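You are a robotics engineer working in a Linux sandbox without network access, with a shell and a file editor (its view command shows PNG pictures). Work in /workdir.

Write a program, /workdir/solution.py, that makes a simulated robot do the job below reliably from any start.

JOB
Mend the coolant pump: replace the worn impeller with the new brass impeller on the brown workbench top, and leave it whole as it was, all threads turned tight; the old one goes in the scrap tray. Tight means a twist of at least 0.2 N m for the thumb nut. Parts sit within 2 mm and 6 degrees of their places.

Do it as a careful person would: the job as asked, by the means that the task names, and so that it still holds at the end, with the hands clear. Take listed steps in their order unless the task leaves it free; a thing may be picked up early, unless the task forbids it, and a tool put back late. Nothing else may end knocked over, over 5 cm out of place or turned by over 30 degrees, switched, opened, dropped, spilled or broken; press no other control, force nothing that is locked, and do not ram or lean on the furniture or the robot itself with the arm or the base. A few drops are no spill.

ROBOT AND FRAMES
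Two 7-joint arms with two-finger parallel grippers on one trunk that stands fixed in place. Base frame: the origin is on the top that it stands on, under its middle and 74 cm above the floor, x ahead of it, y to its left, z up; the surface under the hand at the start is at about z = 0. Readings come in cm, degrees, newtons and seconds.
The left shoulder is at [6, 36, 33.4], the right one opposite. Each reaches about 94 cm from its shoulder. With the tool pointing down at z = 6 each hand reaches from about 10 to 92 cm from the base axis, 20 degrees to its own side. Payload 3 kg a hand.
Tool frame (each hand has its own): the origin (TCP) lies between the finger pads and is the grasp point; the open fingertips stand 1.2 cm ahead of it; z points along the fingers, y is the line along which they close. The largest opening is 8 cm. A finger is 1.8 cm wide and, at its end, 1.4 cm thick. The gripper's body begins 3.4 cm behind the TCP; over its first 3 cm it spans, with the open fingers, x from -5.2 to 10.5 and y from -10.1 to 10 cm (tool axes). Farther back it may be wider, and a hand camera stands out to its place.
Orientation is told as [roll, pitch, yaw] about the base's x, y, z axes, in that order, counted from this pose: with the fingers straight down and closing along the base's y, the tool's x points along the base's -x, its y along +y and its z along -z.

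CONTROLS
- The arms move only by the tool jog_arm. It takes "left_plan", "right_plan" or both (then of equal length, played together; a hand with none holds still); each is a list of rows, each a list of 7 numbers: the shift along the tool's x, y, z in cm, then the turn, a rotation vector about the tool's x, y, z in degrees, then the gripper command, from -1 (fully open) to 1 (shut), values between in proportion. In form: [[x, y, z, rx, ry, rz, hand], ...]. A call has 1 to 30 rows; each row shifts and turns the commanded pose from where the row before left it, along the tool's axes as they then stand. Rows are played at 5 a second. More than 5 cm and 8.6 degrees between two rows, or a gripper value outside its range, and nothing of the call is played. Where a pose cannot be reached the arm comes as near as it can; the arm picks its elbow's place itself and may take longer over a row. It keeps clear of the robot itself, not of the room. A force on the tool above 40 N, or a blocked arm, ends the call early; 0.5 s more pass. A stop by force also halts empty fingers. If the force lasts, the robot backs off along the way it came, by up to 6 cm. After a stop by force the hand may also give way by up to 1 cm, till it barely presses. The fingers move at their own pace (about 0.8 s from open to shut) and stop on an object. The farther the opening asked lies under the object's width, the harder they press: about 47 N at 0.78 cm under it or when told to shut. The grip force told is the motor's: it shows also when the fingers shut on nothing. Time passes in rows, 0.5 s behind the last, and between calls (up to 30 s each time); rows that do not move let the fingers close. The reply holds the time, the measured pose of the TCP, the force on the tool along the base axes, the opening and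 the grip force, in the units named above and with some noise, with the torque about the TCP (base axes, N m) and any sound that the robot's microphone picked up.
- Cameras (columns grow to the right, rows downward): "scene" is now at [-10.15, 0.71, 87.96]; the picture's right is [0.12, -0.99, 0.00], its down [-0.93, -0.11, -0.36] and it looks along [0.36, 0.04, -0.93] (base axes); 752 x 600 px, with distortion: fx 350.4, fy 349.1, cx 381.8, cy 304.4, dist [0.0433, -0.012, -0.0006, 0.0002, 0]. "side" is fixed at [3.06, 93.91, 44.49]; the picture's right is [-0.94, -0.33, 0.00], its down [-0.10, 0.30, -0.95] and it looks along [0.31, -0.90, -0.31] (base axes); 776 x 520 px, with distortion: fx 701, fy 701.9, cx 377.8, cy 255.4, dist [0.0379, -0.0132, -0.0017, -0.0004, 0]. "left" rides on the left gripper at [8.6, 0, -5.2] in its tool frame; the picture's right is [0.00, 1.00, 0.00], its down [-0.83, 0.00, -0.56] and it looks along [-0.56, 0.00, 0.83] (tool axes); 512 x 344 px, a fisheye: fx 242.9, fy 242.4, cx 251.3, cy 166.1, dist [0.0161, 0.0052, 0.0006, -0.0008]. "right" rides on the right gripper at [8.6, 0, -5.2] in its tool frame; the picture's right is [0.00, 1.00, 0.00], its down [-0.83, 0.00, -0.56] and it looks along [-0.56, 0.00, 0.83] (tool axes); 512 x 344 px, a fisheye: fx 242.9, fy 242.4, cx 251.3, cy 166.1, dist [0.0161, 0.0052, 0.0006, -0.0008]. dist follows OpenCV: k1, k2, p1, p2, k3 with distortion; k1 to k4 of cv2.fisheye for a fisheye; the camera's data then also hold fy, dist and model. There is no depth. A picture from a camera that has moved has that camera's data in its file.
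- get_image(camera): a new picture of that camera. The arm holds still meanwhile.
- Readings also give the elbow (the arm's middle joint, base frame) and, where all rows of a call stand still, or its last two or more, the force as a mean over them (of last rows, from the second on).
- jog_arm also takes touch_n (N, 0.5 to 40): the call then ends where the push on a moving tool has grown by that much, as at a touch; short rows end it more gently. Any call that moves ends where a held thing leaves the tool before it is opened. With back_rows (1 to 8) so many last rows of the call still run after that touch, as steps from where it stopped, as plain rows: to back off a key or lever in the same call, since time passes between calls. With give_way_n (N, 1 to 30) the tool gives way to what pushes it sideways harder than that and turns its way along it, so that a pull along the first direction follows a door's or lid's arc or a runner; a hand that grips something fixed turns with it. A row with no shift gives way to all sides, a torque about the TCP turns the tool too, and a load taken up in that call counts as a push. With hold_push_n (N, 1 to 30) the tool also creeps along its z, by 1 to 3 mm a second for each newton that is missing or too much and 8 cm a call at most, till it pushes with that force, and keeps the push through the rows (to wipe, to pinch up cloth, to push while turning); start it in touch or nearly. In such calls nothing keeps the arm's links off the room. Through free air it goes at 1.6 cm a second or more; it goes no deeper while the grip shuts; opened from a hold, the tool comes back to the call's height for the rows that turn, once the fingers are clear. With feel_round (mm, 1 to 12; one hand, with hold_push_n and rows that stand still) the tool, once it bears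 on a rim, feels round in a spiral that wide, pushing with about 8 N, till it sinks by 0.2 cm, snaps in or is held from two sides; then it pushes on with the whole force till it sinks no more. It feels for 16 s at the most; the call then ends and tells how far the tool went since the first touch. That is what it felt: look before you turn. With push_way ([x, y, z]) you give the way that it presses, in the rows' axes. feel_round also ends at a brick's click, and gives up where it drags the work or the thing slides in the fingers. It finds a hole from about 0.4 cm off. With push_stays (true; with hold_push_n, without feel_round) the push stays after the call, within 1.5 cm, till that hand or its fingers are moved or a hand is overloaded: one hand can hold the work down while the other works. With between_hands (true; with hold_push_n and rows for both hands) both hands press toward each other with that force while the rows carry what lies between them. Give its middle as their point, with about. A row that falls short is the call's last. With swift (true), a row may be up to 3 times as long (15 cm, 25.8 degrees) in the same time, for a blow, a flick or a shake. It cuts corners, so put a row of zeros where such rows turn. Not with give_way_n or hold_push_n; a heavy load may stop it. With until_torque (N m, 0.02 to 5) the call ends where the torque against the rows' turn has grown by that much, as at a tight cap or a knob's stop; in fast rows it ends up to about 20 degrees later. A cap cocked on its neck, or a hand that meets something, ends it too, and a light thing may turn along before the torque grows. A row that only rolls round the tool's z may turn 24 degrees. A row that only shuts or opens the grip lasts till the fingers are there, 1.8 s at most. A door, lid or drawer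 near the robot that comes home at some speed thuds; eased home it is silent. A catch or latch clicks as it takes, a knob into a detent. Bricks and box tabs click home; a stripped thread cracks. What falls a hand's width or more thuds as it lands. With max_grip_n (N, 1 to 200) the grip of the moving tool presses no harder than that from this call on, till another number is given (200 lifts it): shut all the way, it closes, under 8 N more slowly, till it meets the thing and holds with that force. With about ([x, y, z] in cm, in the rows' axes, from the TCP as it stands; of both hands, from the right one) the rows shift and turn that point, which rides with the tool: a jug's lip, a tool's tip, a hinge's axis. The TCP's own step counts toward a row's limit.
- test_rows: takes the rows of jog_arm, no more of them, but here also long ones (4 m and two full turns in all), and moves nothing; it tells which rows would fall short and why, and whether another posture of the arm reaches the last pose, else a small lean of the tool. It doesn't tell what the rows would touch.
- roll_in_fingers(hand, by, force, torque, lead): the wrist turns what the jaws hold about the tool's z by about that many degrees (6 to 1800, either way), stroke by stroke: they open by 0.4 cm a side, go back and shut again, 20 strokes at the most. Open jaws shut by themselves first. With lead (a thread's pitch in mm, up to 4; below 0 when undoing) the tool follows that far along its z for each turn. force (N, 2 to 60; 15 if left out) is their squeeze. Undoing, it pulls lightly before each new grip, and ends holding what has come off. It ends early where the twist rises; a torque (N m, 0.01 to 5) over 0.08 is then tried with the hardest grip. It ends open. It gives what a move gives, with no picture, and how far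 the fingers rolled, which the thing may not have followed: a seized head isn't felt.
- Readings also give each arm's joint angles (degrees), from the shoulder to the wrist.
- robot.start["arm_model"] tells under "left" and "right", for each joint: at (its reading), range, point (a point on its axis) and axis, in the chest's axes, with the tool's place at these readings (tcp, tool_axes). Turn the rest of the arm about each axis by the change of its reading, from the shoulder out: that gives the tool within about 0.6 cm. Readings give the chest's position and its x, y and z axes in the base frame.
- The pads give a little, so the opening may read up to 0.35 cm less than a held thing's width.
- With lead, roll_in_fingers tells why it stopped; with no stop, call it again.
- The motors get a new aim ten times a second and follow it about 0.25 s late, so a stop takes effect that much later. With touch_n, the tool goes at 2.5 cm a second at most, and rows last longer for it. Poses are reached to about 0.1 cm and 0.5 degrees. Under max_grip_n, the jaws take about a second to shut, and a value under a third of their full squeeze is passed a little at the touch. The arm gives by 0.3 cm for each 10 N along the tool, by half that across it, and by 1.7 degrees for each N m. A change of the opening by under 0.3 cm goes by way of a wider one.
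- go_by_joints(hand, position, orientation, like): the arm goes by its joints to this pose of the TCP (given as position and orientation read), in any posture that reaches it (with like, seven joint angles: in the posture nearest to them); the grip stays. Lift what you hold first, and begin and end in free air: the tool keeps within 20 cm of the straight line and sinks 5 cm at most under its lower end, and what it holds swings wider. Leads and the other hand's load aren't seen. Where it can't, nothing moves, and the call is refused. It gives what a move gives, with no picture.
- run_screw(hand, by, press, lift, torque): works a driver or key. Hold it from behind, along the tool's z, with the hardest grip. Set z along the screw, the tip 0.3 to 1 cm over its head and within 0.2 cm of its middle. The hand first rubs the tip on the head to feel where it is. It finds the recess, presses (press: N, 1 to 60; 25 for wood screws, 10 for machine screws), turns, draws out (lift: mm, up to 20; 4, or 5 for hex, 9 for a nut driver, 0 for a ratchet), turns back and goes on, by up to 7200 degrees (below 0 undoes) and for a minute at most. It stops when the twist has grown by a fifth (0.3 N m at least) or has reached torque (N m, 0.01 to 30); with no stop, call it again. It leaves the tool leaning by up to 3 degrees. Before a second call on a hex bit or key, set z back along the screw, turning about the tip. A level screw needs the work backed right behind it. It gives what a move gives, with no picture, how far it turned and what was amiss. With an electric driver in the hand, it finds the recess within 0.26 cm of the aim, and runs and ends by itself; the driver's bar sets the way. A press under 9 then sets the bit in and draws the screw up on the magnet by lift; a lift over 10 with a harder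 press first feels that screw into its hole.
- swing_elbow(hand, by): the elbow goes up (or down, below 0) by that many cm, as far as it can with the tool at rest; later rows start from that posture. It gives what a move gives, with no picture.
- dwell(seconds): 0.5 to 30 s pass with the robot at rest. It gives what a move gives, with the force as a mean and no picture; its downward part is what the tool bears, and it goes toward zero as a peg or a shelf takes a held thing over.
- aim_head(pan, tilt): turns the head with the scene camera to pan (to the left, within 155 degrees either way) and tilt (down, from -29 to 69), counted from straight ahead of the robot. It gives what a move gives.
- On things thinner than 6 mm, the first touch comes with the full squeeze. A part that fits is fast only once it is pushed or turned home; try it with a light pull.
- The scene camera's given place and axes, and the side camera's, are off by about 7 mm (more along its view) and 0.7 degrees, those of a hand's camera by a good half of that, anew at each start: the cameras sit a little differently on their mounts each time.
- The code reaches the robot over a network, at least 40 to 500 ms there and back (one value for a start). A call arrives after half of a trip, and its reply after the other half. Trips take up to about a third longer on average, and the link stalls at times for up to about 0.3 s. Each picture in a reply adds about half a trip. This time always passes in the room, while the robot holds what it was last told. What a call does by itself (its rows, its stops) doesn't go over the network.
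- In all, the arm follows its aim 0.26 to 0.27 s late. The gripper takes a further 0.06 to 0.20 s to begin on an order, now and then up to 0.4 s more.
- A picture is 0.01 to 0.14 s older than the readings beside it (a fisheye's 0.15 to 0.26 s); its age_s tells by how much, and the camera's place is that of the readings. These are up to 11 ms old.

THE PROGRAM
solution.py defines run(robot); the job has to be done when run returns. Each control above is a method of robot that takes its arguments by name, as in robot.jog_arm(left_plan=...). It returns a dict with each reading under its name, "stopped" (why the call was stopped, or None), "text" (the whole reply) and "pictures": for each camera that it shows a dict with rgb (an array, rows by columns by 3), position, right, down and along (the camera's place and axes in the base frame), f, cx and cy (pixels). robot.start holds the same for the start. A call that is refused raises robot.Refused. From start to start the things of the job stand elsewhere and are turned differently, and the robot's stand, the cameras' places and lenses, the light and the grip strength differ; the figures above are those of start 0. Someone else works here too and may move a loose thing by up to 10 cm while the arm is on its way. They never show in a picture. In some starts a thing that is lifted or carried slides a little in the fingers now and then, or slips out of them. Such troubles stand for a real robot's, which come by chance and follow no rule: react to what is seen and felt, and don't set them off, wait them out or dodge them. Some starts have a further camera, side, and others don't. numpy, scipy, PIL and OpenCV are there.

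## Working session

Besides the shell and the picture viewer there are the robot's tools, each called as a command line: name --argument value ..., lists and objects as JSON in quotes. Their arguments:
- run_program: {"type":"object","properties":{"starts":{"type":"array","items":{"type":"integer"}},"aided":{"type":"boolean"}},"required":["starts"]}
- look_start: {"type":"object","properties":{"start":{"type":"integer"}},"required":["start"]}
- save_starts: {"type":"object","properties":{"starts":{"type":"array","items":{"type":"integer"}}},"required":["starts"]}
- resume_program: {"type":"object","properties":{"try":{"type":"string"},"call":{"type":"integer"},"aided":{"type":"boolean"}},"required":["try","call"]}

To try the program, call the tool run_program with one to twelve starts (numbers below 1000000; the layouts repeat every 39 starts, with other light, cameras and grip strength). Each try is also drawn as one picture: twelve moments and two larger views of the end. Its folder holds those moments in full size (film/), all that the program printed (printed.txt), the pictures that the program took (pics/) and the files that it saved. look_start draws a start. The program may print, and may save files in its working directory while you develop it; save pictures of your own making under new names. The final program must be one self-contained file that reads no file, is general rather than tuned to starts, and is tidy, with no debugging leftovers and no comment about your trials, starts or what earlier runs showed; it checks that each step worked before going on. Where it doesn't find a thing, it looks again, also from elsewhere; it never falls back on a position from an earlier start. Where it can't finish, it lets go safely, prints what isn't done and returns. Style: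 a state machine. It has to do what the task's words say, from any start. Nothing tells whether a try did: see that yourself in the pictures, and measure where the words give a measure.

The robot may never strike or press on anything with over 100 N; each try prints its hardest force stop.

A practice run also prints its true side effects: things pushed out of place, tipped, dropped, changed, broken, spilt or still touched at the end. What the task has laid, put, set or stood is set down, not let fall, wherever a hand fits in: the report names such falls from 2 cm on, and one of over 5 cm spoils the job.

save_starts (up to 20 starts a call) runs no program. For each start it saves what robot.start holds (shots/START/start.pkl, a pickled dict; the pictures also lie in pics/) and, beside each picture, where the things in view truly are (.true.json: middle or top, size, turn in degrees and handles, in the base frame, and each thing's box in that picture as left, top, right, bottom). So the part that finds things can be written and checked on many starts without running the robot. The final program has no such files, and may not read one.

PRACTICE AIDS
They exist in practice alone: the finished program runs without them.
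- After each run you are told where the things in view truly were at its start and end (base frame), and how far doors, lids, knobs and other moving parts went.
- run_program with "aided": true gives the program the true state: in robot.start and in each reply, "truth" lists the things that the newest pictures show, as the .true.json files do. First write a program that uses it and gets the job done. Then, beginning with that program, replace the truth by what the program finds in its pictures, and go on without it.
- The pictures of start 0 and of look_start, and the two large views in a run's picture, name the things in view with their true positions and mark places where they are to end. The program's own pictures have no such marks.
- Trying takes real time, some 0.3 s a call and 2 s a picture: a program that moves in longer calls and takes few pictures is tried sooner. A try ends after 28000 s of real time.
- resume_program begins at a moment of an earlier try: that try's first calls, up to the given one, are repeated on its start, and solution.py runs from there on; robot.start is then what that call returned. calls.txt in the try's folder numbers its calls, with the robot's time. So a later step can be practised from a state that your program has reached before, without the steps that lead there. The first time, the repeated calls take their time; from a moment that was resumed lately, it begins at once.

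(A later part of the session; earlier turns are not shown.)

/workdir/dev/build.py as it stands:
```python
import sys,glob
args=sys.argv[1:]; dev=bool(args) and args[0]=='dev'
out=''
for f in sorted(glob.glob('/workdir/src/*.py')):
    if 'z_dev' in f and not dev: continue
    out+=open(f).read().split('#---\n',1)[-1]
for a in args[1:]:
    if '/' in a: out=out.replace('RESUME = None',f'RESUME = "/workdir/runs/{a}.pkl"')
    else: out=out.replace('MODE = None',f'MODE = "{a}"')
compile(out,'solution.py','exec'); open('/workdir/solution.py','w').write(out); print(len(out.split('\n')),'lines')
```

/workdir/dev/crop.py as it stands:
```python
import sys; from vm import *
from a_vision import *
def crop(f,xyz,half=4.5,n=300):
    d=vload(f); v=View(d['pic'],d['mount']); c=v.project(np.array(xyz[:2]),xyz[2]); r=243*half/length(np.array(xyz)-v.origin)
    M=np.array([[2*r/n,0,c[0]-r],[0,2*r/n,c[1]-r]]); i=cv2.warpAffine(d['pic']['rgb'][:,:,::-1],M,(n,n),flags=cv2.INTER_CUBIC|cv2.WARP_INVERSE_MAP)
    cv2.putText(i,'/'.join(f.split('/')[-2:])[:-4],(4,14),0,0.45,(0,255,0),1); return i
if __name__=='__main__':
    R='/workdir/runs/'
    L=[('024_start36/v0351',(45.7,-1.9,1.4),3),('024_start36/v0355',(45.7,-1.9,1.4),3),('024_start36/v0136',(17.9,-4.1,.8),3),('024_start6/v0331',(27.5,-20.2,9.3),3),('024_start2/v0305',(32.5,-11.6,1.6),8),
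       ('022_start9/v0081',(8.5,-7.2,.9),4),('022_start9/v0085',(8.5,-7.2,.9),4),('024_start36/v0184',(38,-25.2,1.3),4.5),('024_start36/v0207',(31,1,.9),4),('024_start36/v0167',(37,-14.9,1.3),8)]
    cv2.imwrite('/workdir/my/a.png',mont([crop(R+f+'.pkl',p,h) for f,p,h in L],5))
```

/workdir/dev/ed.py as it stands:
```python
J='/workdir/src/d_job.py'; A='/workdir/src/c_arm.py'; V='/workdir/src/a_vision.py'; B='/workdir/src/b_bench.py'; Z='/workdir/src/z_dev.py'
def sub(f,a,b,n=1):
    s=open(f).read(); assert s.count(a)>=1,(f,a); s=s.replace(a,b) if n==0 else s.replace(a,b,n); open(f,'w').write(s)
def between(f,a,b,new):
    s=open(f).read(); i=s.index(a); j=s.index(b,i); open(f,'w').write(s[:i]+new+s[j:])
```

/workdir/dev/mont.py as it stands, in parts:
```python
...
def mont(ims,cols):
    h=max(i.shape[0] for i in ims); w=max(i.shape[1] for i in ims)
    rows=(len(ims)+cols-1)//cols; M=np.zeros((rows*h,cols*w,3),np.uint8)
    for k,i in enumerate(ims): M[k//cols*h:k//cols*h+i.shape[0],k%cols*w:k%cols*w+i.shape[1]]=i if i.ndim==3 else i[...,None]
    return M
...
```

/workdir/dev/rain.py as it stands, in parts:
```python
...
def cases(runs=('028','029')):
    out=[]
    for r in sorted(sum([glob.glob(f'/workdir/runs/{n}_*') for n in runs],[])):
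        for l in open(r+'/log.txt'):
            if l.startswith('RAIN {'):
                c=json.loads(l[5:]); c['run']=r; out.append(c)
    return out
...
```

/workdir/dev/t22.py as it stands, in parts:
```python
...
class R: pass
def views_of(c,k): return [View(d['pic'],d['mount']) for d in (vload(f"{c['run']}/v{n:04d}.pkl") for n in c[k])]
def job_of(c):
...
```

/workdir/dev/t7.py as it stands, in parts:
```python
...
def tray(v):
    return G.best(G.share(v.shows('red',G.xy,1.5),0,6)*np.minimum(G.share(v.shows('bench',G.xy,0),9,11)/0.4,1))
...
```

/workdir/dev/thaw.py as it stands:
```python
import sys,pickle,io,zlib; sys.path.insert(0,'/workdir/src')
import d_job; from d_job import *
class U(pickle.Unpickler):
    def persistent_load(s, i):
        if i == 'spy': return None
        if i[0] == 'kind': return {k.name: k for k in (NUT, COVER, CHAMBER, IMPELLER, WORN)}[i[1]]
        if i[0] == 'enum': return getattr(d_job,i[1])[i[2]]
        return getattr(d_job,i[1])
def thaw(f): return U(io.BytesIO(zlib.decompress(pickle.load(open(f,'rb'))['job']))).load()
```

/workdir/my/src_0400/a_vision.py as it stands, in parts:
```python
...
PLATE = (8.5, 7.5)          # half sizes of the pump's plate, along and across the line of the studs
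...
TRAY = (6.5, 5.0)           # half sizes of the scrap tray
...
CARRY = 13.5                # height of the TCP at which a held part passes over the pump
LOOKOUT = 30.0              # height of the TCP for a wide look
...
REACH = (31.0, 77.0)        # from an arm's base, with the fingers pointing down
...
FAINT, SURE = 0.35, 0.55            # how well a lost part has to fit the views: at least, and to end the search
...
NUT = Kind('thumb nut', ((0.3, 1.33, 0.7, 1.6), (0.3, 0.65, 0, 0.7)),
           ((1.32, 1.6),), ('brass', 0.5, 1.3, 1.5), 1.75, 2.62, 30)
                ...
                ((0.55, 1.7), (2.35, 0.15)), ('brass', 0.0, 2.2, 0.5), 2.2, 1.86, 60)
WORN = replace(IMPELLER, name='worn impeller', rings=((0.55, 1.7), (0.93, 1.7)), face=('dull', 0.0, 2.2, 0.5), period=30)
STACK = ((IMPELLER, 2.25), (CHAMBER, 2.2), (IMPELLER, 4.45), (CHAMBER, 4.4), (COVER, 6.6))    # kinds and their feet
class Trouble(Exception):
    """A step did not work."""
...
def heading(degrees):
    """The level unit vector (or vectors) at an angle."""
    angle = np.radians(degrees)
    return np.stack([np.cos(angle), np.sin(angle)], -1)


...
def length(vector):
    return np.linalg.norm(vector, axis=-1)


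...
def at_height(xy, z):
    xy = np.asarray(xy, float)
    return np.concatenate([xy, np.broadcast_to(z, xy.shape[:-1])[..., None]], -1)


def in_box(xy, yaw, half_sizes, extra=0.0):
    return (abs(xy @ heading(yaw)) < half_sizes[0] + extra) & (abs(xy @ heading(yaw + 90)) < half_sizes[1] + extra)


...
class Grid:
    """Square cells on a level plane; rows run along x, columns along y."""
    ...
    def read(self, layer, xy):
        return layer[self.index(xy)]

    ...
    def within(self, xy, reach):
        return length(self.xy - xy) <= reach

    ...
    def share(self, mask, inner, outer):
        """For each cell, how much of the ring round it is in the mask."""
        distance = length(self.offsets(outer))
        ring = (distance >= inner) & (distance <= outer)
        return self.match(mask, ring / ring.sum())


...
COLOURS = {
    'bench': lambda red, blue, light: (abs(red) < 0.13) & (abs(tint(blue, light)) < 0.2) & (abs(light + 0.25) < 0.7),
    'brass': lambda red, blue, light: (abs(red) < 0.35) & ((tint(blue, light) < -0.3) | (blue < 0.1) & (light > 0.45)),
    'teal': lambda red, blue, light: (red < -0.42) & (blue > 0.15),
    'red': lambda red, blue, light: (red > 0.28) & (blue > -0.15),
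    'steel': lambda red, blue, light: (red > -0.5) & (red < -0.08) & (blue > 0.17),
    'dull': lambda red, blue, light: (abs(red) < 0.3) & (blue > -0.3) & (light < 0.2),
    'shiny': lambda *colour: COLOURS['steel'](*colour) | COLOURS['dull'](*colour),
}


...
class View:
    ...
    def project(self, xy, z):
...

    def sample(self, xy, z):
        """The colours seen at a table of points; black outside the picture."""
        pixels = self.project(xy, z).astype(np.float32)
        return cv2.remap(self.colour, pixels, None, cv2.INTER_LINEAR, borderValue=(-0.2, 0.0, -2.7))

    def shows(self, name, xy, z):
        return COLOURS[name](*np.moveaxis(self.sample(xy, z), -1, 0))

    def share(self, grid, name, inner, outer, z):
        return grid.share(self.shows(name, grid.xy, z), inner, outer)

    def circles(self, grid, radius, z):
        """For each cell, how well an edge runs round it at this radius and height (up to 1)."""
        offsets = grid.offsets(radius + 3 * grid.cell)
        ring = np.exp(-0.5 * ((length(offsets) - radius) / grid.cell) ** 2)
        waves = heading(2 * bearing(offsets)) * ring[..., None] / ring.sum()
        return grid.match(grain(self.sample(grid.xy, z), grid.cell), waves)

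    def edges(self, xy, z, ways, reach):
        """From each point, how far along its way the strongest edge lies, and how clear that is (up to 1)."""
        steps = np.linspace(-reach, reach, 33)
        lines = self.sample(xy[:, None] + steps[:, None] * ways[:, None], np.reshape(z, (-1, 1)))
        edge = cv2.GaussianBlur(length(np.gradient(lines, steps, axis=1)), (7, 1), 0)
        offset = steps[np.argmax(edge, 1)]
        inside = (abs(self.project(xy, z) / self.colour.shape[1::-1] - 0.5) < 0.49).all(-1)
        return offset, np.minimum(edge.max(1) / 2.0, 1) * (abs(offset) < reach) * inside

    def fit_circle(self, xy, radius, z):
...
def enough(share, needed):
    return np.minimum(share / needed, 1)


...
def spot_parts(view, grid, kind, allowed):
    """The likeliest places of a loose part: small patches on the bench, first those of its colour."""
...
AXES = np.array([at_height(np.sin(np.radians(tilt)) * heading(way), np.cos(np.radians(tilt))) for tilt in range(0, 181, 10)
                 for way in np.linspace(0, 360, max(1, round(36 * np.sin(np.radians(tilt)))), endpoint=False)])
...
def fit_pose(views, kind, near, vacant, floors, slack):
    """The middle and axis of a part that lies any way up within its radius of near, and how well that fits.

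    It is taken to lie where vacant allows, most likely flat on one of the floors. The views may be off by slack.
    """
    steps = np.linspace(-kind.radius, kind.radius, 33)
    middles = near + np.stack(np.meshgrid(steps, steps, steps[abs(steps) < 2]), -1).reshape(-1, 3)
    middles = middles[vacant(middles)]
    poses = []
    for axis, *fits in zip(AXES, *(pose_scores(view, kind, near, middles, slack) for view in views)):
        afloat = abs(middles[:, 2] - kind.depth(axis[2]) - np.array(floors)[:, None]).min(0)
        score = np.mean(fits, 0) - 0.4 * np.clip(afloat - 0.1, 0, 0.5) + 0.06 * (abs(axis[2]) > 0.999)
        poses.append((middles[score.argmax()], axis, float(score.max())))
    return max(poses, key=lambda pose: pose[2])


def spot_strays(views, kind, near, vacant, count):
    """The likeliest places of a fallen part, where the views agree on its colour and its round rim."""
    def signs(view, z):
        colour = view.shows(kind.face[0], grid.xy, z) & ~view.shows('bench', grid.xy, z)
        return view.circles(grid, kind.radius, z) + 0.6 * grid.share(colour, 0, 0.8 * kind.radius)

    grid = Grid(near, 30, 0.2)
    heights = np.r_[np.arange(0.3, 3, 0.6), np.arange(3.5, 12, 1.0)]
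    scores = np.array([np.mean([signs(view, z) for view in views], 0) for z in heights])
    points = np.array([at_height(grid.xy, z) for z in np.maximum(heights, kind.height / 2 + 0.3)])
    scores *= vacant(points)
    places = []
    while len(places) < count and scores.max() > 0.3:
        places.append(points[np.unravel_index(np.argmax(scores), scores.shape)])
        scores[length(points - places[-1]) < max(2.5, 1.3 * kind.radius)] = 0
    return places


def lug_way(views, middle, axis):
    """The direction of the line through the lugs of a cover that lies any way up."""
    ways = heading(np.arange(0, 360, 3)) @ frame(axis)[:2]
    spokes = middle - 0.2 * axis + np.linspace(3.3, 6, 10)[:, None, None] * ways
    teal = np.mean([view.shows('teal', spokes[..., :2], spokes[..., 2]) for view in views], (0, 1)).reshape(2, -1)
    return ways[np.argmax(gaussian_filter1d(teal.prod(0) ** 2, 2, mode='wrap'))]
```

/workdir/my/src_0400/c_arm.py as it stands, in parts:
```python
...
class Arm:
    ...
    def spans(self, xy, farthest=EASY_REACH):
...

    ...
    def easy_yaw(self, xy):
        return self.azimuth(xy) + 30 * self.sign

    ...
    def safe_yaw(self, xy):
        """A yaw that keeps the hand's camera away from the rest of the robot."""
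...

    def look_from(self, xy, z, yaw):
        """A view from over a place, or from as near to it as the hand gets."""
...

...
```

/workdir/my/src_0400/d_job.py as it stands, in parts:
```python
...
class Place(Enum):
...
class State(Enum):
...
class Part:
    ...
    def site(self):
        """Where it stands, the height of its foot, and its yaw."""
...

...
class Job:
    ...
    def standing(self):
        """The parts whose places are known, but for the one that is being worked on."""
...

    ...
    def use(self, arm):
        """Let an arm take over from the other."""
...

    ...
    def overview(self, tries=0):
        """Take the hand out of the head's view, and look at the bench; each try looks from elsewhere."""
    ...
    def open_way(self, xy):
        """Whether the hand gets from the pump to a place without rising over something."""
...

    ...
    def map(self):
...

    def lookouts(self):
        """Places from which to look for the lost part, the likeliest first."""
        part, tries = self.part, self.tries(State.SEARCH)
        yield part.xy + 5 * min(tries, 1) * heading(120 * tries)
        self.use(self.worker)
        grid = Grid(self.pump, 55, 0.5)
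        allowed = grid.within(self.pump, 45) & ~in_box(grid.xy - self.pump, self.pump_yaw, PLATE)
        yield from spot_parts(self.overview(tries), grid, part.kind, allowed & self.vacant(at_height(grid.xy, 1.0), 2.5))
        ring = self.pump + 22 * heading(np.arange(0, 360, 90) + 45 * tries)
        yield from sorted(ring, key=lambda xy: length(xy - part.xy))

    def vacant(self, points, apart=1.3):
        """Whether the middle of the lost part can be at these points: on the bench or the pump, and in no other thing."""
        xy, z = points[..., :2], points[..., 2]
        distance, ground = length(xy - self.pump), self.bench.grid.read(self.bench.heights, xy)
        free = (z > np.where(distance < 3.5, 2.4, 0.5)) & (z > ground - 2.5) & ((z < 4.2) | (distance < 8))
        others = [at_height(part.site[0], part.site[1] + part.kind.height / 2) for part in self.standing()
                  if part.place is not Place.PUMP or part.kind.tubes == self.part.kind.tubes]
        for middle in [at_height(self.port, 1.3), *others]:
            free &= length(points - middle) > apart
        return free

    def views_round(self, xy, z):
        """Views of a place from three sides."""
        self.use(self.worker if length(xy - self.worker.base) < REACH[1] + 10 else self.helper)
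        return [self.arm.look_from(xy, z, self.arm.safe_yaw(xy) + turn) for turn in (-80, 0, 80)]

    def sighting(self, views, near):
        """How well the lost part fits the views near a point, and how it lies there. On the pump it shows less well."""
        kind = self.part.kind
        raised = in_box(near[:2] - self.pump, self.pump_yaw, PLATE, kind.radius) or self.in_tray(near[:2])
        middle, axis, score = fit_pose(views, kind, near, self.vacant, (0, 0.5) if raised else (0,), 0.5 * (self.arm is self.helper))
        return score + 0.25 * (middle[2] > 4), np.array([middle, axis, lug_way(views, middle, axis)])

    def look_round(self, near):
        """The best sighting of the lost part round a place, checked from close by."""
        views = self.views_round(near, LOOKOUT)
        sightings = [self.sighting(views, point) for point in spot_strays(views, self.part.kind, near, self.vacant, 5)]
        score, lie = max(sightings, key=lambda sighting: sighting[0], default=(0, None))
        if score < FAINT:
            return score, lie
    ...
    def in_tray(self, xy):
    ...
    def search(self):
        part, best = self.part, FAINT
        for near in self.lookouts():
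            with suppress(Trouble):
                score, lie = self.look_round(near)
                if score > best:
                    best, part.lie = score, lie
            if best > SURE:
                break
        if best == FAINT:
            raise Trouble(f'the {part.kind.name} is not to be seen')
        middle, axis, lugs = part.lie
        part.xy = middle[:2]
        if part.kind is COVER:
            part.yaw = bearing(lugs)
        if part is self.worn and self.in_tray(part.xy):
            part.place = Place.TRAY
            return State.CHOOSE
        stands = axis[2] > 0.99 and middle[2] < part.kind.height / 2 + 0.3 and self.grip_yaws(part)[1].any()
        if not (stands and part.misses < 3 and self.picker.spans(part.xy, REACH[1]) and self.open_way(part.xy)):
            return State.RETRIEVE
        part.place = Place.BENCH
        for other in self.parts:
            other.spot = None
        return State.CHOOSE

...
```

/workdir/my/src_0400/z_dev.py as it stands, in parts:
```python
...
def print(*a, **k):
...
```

```bash
cd /workdir/dev; PYTHONPATH=. python /tmp/e1.py; cat rain.py | head -40; cat vm.py; sleep 100; tail -n +37 /tmp/t22_all.txt | cut -c1-250
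```

```text
import json,glob
from vm import *
from crop import crop
def cases(runs=('028','029')):
    out=[]
    for r in sorted(sum([glob.glob(f'/workdir/runs/{n}_*') for n in runs],[])):
        for l in open(r+'/log.txt'):
            if l.startswith('RAIN {'):
                c=json.loads(l[5:]); c['run']=r; out.append(c)
    return out
if __name__=='__main__':
    C=cases(); ims={}
    for i,c in enumerate(C):
        t=c['true']; k='low' if c.get('low') else 'mid' if c.get('mid') else 'wide'
        print(i,c['run'][-7:],c['kind'][:8],c['how'],t['centre'],t['tilt'],'d',round(np.hypot(*(np.array(t['centre'][:2])-c['lost']))),k,end=' | ' if i%2==0 else '\n')
        im=crop(f"{c['run']}/v{c[k][0]:04d}.pkl",t['centre'],{'thumb nut':3,'cover':7.5}.get(c['kind'],4.8),190)
        im[:18]//=4; cv2.rectangle(im,(0,0),(190,17),(0,0,0),-1); cv2.putText(im,f"{i} {k} t{t['tilt']} z{t['centre'][2]}",(2,13),0,0.45,(0,255,0),1)
        ims.setdefault(c['kind'][-8:],[]).append(im)
    cv2.imwrite('/workdir/my/a.png',mont(ims['humb nut']+ims['cover'],8)); cv2.imwrite('/workdir/my/b.png',mont(ims['impeller']+ims['chamber'],8))
import sys,pickle,cv2,numpy as np
sys.path.insert(0,'/workdir/dev'); sys.path.insert(0,'/workdir/src')
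from mont import mont
def vload(f):
    d=pickle.load(open(f,'rb')); d['pic']=dict(d['pic']); d['pic']['rgb']=cv2.imdecode(d['pic']['rgb'],1); return d
if __name__=='__main__':
    out,cols,sc=sys.argv[1],int(sys.argv[2]),float(sys.argv[3]); fs=sys.argv[4:]; crop=None
    if ',' in fs[0]: crop=[int(v) for v in fs[0].split(',')]; fs=fs[1:]
    ims=[]
    for f in fs:
        d=vload(f); i=d['pic']['rgb'][:,:,::-1].copy()
        if crop: i=i[crop[1]:crop[3],crop[0]:crop[2]]
        i=cv2.resize(i,None,fx=sc,fy=sc,interpolation=cv2.INTER_CUBIC)
        cv2.putText(i,'/'.join(f.split('/')[-2:])[:-4]+' '+d['state'],(4,14),0,0.45,(0,255,0),1); ims.append(i)
    cv2.imwrite(out,mont(ims,cols))
37 cover t180 z1.3 *0.50(180) . . . . | low 0.62(180) e0.1 lug-1 grip z2.4 lean0 w5.7+2.2 a[0. 0. 1.] PASS set [15.  2.] z1.7 lean0 give0.4 ->0 15/1/1s
38 chambe t45 z5.1 0.40[2. 1. 4.]20 . . 0.32[1. 1. 8.]0 . | low 0.38(20) e1.6 NO GRIP
39 thumb  t180 z0.8 *0.76(180) 0.57[ 0. -7.  8.]0 . . . | low 1.19(180) e0.1 grip z1.4 lean0 w2.7+2.2 a[-0.  0.  1.] PASS set [13. -5.] z1.8 lean0 give0.5 ->0 15/1/1s
40 thumb  t180 z0.8 *0.78(180) *0.10(150) . . . | low 1.17(180) e0.1 NO GRIP
41 cover t0 z1.3 . . *0.87(0) . . | wide 0.92(0) e0.1 lug2 grip z1.6 lean0 w5.7+2.2 a[ 0.  0. -1.] set [-15.  -0.] z1.7 lean0 give0.4 ->0 15/1/1s
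42 chambe t0 z1.3 *0.13(10) . . . . | low 1.58(0) e0.1 grip z1.7 lean0 w5.7+2.2 a[ 0.  0. -1.] set [-15.  -0.] z1.8 lean0 give0.5 ->0 14/1/1s
43 impell t18 z1.5 *1.52(10) *1.22(20) . . . | wide 1.52(10) e0.6 grip z2.9 lean30 w1.9+2.2 a[ 0.6 -0.1 -0.8] set [-16.   0.] z3.0 lean40 give0.8 ->4 16/1/1s
45 thumb  t180 z0.8 . 0.39[6. 1. 2.]130 . . . | wide 0.06(0) e0.5 grip z2.5 lean30 w2.6+2.2 a[ 0.5  0.  -0.9] set [-14.  -0.] z2.5 lean30 give0.8 ->0 15/1/1s
46 cover t0 z1.3 . *0.99(0) . . . | wide 1.01(0) e0.1 lug-0 grip z1.6 lean0 w5.7+2.2 a[ 0.  0. -1.] set [-15.  -0.] z1.7 lean0 give0.4 ->0 16/1/1s
47 chambe t0 z1.3 *0.97(0) . . . . | low 1.54(0) e0.1 grip z1.7 lean0 w5.7+2.2 a[ 0.  0. -1.] set [-15.  -0.] z1.8 lean0 give0.5 ->0 16/1/1s
48 impell t177 z0.9 *0.93(180) . . *0.72(20) . | wide 0.98(180) e0.2 grip z2.0 lean0 w4.7+2.2 a[-0.  0.  1.] PASS set [-5. 16.] z2.2 lean0 give0.8 ->0 16/1/1s
49 chambe t180 z1.3 *1.39(180) 0.52[-21.   7.   2.]10 . . 0.36[13.  1.  1.]0 | low 1.68(180) e0.1 grip z1.9 lean0 w5.7+2.2 a[-0.  0.  1.] PASS set [-5. 16.] z1.8 lean0 give0.5 ->0 16/1/1s
50 worn i t14 z1.4 0.35[-3.  7.  2.]100 . . 0.45[4. 5. 2.]110 0.36[21. -7.  1.]100 | low 1.01(10) e0.1 grip z2.7 lean0 w1.9+2.2 a[ 0.2  0.  -1. ] set [-14.  -0.] z2.3 lean10 give0.8 ->1 16/1/1s
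51 thumb  t0 z1.4 *0.90(20) 0.45[ 0. -6.  8.]0 0.35[-0. -5. 10.]180 . . | low 1.04(0) e0.1 grip z2.5 lean-20 w2.6+2.2 a[-0.3  0.  -0.9] set [-14.   2.] z1.9 lean-20 give0.4 ->0 15/1/1s
```

```bash
cd /workdir/dev; cat crop.py; cat > t25.py <<'E'
from t22 import *
C=cases(); ims=[]
for i in map(int,sys.argv[1:]):
    c=C[i]; t=c['true']
    for n in list(c['wide'])+list(c.get('low') or c['wide'])[:1]:
        im=crop(f"{c['run']}/v{n:04d}.pkl",t['centre'],6,200); cv2.putText(im,f"{i} t{t['tilt']} d{np.hypot(*(np.array(t['centre'][:2])-c['lost'])):.0f}",(2,13),0,0.45,(0,255,0),1); ims.append(im)
cv2.imwrite('/workdir/my/a.png',mont(ims,8))
E
python t25.py 6 22 28 35 50 17 45 19 42 36; tail -n +52 /tmp/t22_all.txt | cut -c1-250
```

```text
import sys; from vm import *
from a_vision import *
def crop(f,xyz,half=4.5,n=300):
    d=vload(f); v=View(d['pic'],d['mount']); c=v.project(np.array(xyz[:2]),xyz[2]); r=243*half/length(np.array(xyz)-v.origin)
    M=np.array([[2*r/n,0,c[0]-r],[0,2*r/n,c[1]-r]]); i=cv2.warpAffine(d['pic']['rgb'][:,:,::-1],M,(n,n),flags=cv2.INTER_CUBIC|cv2.WARP_INVERSE_MAP)
    cv2.putText(i,'/'.join(f.split('/')[-2:])[:-4],(4,14),0,0.45,(0,255,0),1); return i
if __name__=='__main__':
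    R='/workdir/runs/'
    L=[('024_start36/v0351',(45.7,-1.9,1.4),3),('024_start36/v0355',(45.7,-1.9,1.4),3),('024_start36/v0136',(17.9,-4.1,.8),3),('024_start6/v0331',(27.5,-20.2,9.3),3),('024_start2/v0305',(32.5,-11.6,1.6),8),
       ('022_start9/v0081',(8.5,-7.2,.9),4),('022_start9/v0085',(8.5,-7.2,.9),4),('024_start36/v0184',(38,-25.2,1.3),4.5),('024_start36/v0207',(31,1,.9),4),('024_start36/v0167',(37,-14.9,1.3),8)]
    cv2.imwrite('/workdir/my/a.png',mont([crop(R+f+'.pkl',p,h) for f,p,h in L],5))
53 cover t0 z1.3 . . *0.94(0) . . | wide 0.95(0) e0.3 lug1 grip z1.9 lean0 w5.7+2.2 a[ 0.  0. -1.] set [-15.   0.] z2.1 lean0 give0.8 ->0 14/1/1s
```

View /workdir/my/a.png

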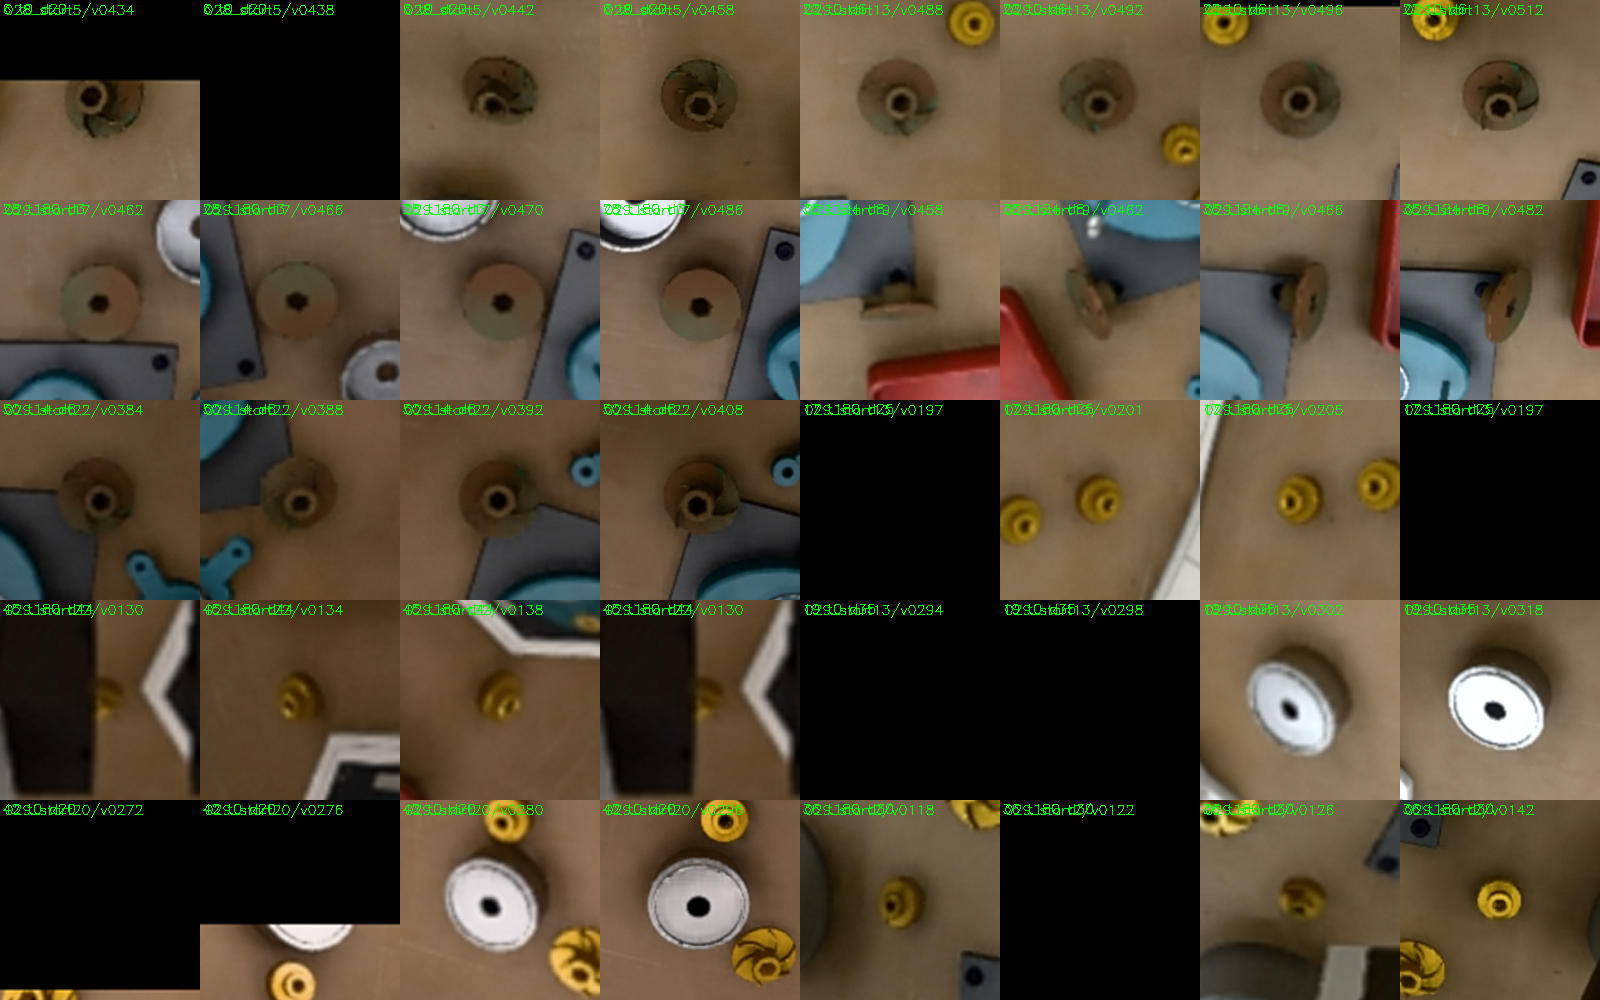

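```bash
cd /workdir/dev; pkill -f t22.py; cat > /tmp/e2.py <<'E'
from ed import *
sub(V,'''    def sample(self, xy, z):''','''    def covers(self, xy, z, border=0.01):
        """Whether points lie inside the picture."""
        return (abs(self.project(xy, z) / self.colour.shape[1::-1] - 0.5) < 0.5 - border).all(-1)

    def sample(self, xy, z):''')
sub(V,'''        inside = (abs(self.project(xy, z) / self.colour.shape[1::-1] - 0.5) < 0.49).all(-1)
        return offset, np.minimum(edge.max(1) / 2.0, 1) * (abs(offset) < reach) * inside
''','''        return offset, np.minimum(edge.max(1) / 2.0, 1) * (abs(offset) < reach) * self.covers(xy, z)
''')
between(V,'''def spot_strays(''','''    points = np.array([at_height(grid.xy, z)''','''def spot_strays(views, kind, near, vacant, count):
    """The likeliest places of a fallen part, where the views agree on its colour and its round edges."""
    def signs(view, z):
        colour = view.shows(kind.face[0], grid.xy, z)
        edges = view.circles(grid, kind.radius, z) + 0.5 * view.circles(grid, kind.tubes[-1][0] or kind.tubes[-1][1], z)
        patch = grid.share(colour & ~view.shows('bench', grid.xy, z), 0, 0.8 * kind.radius)
        return edges * enough(grid.share(colour, 0, kind.radius), 0.3) + 0.6 * patch

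    def agreed(z):
        seen = np.array([view.covers(grid.xy, z, 0.03) for view in views])
        return (seen * [signs(view, z) for view in views]).sum(0) / np.maximum(seen.sum(0), 1.6)

    grid = Grid(near, 30, 0.2)
    heights = np.r_[np.arange(0.3, 3, 0.6), np.arange(3.5, 12, 1.0)]
    scores = np.array([agreed(z) for z in heights])
''')
sub(V,"""    'dull': lambda red, blue, light: (abs(red) < 0.3) & (blue > -0.3) & (light < 0.2),
    'shiny': lambda *colour: COLOURS['steel'](*colour) | COLOURS['dull'](*colour),
""","""    'dull': lambda red, blue, light: (abs(red) < 0.3) & (blue > -0.3) & (light < 0.2),
    'shiny': lambda *colour: COLOURS['steel'](*colour) | COLOURS['dull'](*colour),
    'rusty': lambda red, blue, light: (abs(red) < 0.3) & (abs(blue) < 0.3) & (light < 0.2),
""")
E
PYTHONPATH=. python /tmp/e2.py
cat > t26.py <<'E'
from t22 import *
C=cases()
for i in (6,22,28,35,50):
    c=C[i]; t=c['true']; T=np.array(t['centre']); v=views_of(c,'wide')[2]; j=job_of(c)
    g=Grid(T[:2],2.2,0.1); s=v.sample(g.xy,T[2])[g.within(T[:2],2.1)&~g.within(T[:2],1)]
    print(i,'worn',np.percentile(s,[5,25,50,75,95],axis=0).T.round(2).tolist())
    p=j.pump+np.array([[a,b] for a in (-6,-5.5,5.5,6) for b in (-5.5,-5,5,5.5)])@heading(j.pump_yaw+np.array([0,90])); s=v.sample(p[None],0.55)[0]
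    print('  plate',np.percentile(s,[5,50,95],axis=0).T.round(2).tolist())
E
python t26.py | sed 's/0000000[0-9]*//g; s/9999999[0-9]*//g'
```

```text
6 worn [[-0.09, -0.01, 0.04, 0.16, 0.22], [-0.74, -0.45, -0.32, -0.16, -0.03], [-1.36, -0.99, -0.8, -0.51, -0.23]]
  plate [[-0.23, -0.22, -0.21], [0.29, 0.31, 0.32], [-0.45, -0.28, -0.19]]
22 worn [[-0.09, -0.03, 0.06, 0.15, 0.18], [-0.43, -0.29, -0.21, -0.15, -0.07], [-1.01, -0.76, -0.66, -0.58, -0.38]]
  plate [[-0.23, -0.21, -0.2], [0.29, 0.29, 0.3], [-0.52, -0.2, -0.05]]
28 worn [[-0.14, -0.08, 0.02, 0.13, 0.14], [-0.13, -0.12, -0.09, -0.05, -0.03], [-0.41, -0.38, -0.29, -0.2, -0.15]]
  plate [[-0.25, -0.22, -0.2], [0.29, 0.31, 0.37], [-1.0, -0.21, -0.08]]
35 worn [[-0.25, -0.14, -0.03, 0.09, 0.19], [-0.45, -0.24, -0.11, 0.17, 0.3], [-1.64, -0.96, -0.71, -0.58, -0.29]]
  plate [[-0.23, -0.21, -0.21], [0.27, 0.28, 0.29], [-0.37, -0.2, -0.09]]
50 worn [[-0.13, -0.05, 0.08, 0.17, 0.22], [-0.72, -0.53, -0.34, -0.22, -0.12], [-1.06, -0.8, -0.67, -0.55, -0.39]]
  plate [[-0.26, -0.25, -0.24], [0.37, 0.38, 0.39], [-0.36, -0.25, -0.11]]
```

```bash
cd /workdir/dev; cat > /tmp/e3.py <<'E'
from ed import *
between(V,"    'dull': lambda","}\n","""    'shiny': lambda red, blue, light: COLOURS['steel'](red, blue, light) | (abs(red) < 0.3) & (blue > -0.3) & (light < 0.2),
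    'rusty': lambda red, blue, light: (abs(red) < 0.3) & (blue < 0.12) & (light < 0.1),
""")
sub(V,"face=('dull',","face=('rusty',")
sub(J,'''        raised = in_box(near[:2] - self.pump, self.pump_yaw, PLATE, kind.radius) or self.in_tray(near[:2])
''','''        views = [view for view in views if view.covers(near[:2], near[2], 0.03)] or views
        raised = in_box(near[:2] - self.pump, self.pump_yaw, PLATE, kind.radius) or self.in_tray(near[:2])
''')
E
PYTHONPATH=. python /tmp/e3.py
cat > t27.py <<'E'
from t22 import *
def one(a):
    i,c=a; t=c['true']; T=np.array(t['centre']); j=job_of(c); kind=j.part.kind; t0=time.time()
    P=spot_strays(views_of(c,'wide'),kind,np.array(c['lost']),j.vacant,8)
    r=[k for k,p in enumerate(P) if length(p[:2]-T[:2])<kind.radius*0.9 and abs(p[2]-T[2])<2]
    return f"{i}{kind.name[:2]}:{r[0] if r else 'X'}/{len(P)}"
if __name__=='__main__':
    from multiprocessing import Pool
    cv2.setNumThreads(1)
    L=[(i,c) for i,c in enumerate(cases()) if c['true']['centre'][2]>0 and (len(sys.argv)<2 or c['kind'][:4] in sys.argv or str(i) in sys.argv)]
    print(' '.join(Pool(2).map(one,L)))
E
time python t27.py; cat t23.py | head -30
```

```text
0th:0/8 1th:0/8 2co:1/8 3ch:0/8 4im:0/8 5ch:1/8 6wo:2/8 8th:0/8 9co:0/8 10ch:0/8 11im:0/7 12th:0/8 13th:0/7 14co:0/8 15ch:3/8 16th:0/8 17th:0/8 18co:0/8 19ch:X/8 20im:0/7 21ch:0/8 22wo:0/8 23th:0/8 24co:0/8 25ch:0/8 26im:0/8 27ch:0/8 28wo:1/8 29th:0/8 30th:0/8 31co:1/8 32ch:0/8 33im:0/8 34ch:0/8 35wo:2/8 36th:X/8 37co:0/8 38ch:0/8 39th:0/8 40th:0/8 41co:1/8 42ch:X/8 43im:0/8 45th:X/8 46co:0/8 47ch:0/8 48im:0/7 49ch:0/8 50wo:0/8 51th:0/8 52th:1/8 53co:0/8 54ch:2/8 55im:0/8 56ch:0/8 57th:0/8 58th:X/8 59co:0/8 60ch:0/8 61im:0/8
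import glob,sys; from vm import *
from a_vision import *
N={'thumb nut':NUT,'suction cover':COVER,'stage chamber':CHAMBER,'worn impeller':WORN}
res={}
for f in sorted(glob.glob('/workdir/runs/02[2-9]_*/v*.pkl')+glob.glob('/workdir/runs/031_*/v*.pkl')):
    d=pickle.load(open(f,'rb'))
    if d['state'] not in('PICK','PARK','SCRAP') or d['part'] not in ('worn impeller','chamber') or d['pic']['model']!='fisheye' or not d['truth']: continue
    name={'chamber':'stage chamber'}.get(d['part'],d['part']); k=N[name]; o=np.array(d['pic']['position'])
    T=[t for t in d['truth'] if t['name']==name and 'centre' in t and t['centre'][2]<1.5 and t['tilt']==0 and length(o[:2]-t['centre'][:2])<10.5]
    if not T or o[2]>22: continue
    d=vload(f); v=View(d['pic'],d['mount']); c=np.array(T[0]['centre']); foot=0.4 if k is WORN and c[2]>1.1 else 0
    g=Grid(c[:2],7,0.08); row=[]
    for kk in ([k,replace(k,rings=((0.55,1.7),(0.93,1.7))),replace(k,rings=((0.55,1.7),))] if k is WORN else [k]):
        s=likeness(v,g,kk,foot); xy=locate(v,kk,c[:2],3,foot)
        row+=[s[g.within(c[:2],0.7)].max(),s[~g.within(c[:2],1.0)&g.within(c[:2],4)].max(),9 if xy is None else length(xy-c[:2])]
    res.setdefault((name,foot),[]).append(row)
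np.set_printoptions(precision=2,suppress=True,linewidth=150)
for k,r in res.items(): r=np.array(r); print(k,len(r)); print(np.percentile(r,[0,10,50,90,100],axis=0))
real	1m33.717s
user	2m48.095s
sys	0m5.795s
```

```bash
cd /workdir/dev; cat > /tmp/e4.py <<'E'
from ed import *
between(J,'''    def lookouts(self):''','''        middle, axis, lugs = part.lie
''','''    def lookouts(self):
        """Places from which to look for the lost part, the likeliest first."""
        part, tries = self.part, self.tries(State.SEARCH)
        yield part.xy + 5 * min(tries, 1) * heading(120 * tries)
        self.use(self.worker)
        grid = Grid(self.pump, 55, 0.5)
        allowed = grid.within(self.pump, 45) & ~in_box(grid.xy - self.pump, self.pump_yaw, PLATE)
        yield from spot_parts(self.overview(tries), grid, part.kind, allowed & self.vacant(at_height(grid.xy, 1.0), 2.5))
        ring = self.pump + 22 * heading(np.arange(0, 360, 90) + 45 * tries)
        yield from sorted(ring, key=lambda xy: length(xy - part.xy))

    def vacant(self, points, apart=None):
        """Whether the middle of the lost part can be at these points: on the bench or the pump, and in no other thing.

        The helper's camera is less exact, so it only looks where the worker doesn't get to.
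        """
        xy, z = points[..., :2], points[..., 2]
        distance, ground = length(xy - self.pump), self.bench.grid.read(self.bench.heights, xy)
        free = (z > np.where(distance < 3.5, 2.4, 0.5)) & (z > ground - 2.5) & ((z < 4.2) | (distance < 8))
        others = [at_height(part.site[0], part.site[1] + part.kind.height / 2) for part in self.standing()
                  if part.place is not Place.PUMP or part.kind.tubes == self.part.kind.tubes]
        for middle in [at_height(self.port, 1.3), *others]:
            free &= length(points - middle) > (apart or (2.1 if self.part.kind is NUT else 1.3))
        return free if self.arm is self.worker else free & ~self.worker.spans(xy, REACH[1])

    def views_round(self, xy, z):
        """Views of a place from three sides."""
        self.use(self.worker if length(xy - self.worker.base) < REACH[1] + 10 else self.helper)
        easy = self.arm.easy_yaw(xy)
        yaw = np.clip(self.arm.safe_yaw(xy), easy - 35, easy + 35)
        return [self.arm.look_from(xy, z, yaw + turn) for turn in (-80, 0, 80)]

    def sighting(self, views, near):
        """How much speaks for the lost part near a point, and how it lies there.

        On top of the pump it shows less well, and away from the pump there is little to mistake for it.
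        """
        kind, slack = self.part.kind, 0.5 * (self.arm is self.helper)
        views = [view for view in views if view.covers(near[:2], near[2], 0.03)] or views
        by_pump = in_box(near[:2] - self.pump, self.pump_yaw, PLATE, kind.radius)
        middle, axis, score = fit_pose(views, kind, near, self.vacant, (0, 0.5) if by_pump or self.in_tray(near[:2]) else (0,), slack)
        score += 0.25 * (middle[2] > 4) + 0.15 * (kind is NUT and not by_pump) - 0.5 * slack
        return score, np.array([middle, axis, lug_way(views, middle, axis)])

    def sightings(self):
        """Look from one lookout after the other, and check the likeliest sightings from close by."""
        for near in self.lookouts():
            with suppress(Trouble):
                views = self.views_round(near, LOOKOUT)
                found = [self.sighting(views, point) for point in spot_strays(views, self.part.kind, near, self.vacant, 5)]
                for score, lie in sorted(found, key=lambda sighting: -sighting[0])[:3]:
                    if score > FAINT:
                        z = max(CARRY + 1, lie[0, 2] + 9) if self.open_way(lie[0, :2]) else LOOKOUT
                        with suppress(Trouble):
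                            score, lie = self.sighting(self.views_round(lie[0, :2], z), lie[0])
                        yield score, lie

    def in_tray(self, xy):
        return in_box(xy - self.tray[0], self.tray[1], TRAY, -1.5)

    def search(self):
        part, best = self.part, FAINT
        for score, lie in self.sightings():
            if score > best:
                best, part.lie = score, lie
            if best > SURE:
                break
        if best == FAINT:
            raise Trouble(f'the {part.kind.name} is not to be seen')
''')
sub(V,'''    middles = middles[vacant(middles)]
''','''    middles = middles[vacant(middles)]
    if not len(middles):
        return near, AXES[0], -1.0
''')
E
PYTHONPATH=. python /tmp/e4.py; time python t23.py
```

```text
('stage chamber', 0) 42
[[0.82 0.11 0.02]
 [0.84 0.12 0.04]
 [0.89 0.15 0.13]
 [0.91 0.17 0.15]
 [0.91 0.19 0.18]]
('worn impeller', 0.4) 9
[[0.52 0.17 0.03 0.52 0.17 0.03 0.8  0.32 0.03]
 [0.61 0.18 0.07 0.61 0.18 0.07 0.83 0.32 0.07]
 [0.74 0.21 0.13 0.74 0.21 0.13 0.88 0.34 0.15]
 [0.75 0.48 0.75 0.75 0.48 0.75 0.91 0.48 0.75]
 [0.75 0.51 0.75 0.75 0.51 0.75 0.92 0.51 0.75]]
('worn impeller', 0) 19
[[0.6  0.15 0.06 0.6  0.15 0.06 0.8  0.25 0.06]
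 [0.67 0.15 0.1  0.67 0.15 0.1  0.84 0.27 0.11]
 [0.69 0.17 0.16 0.69 0.17 0.16 0.89 0.29 0.15]
 [0.71 0.28 0.3  0.71 0.28 0.3  0.9  0.36 0.31]
 [0.73 0.48 0.77 0.73 0.48 0.77 0.91 0.56 0.78]]
real	0m5.385s
user	0m5.039s
sys	0m0.283s
```

```bash
cd /workdir; sed -i 's/> 1500/> 2700/g' src/z_dev.py; python dev/build.py dev; du -sh runs; df -h /workdir | tail -1
```

```text
1865 lines
1.8G	runs
/dev/vda        252G  3.4G   78G   5% /
```

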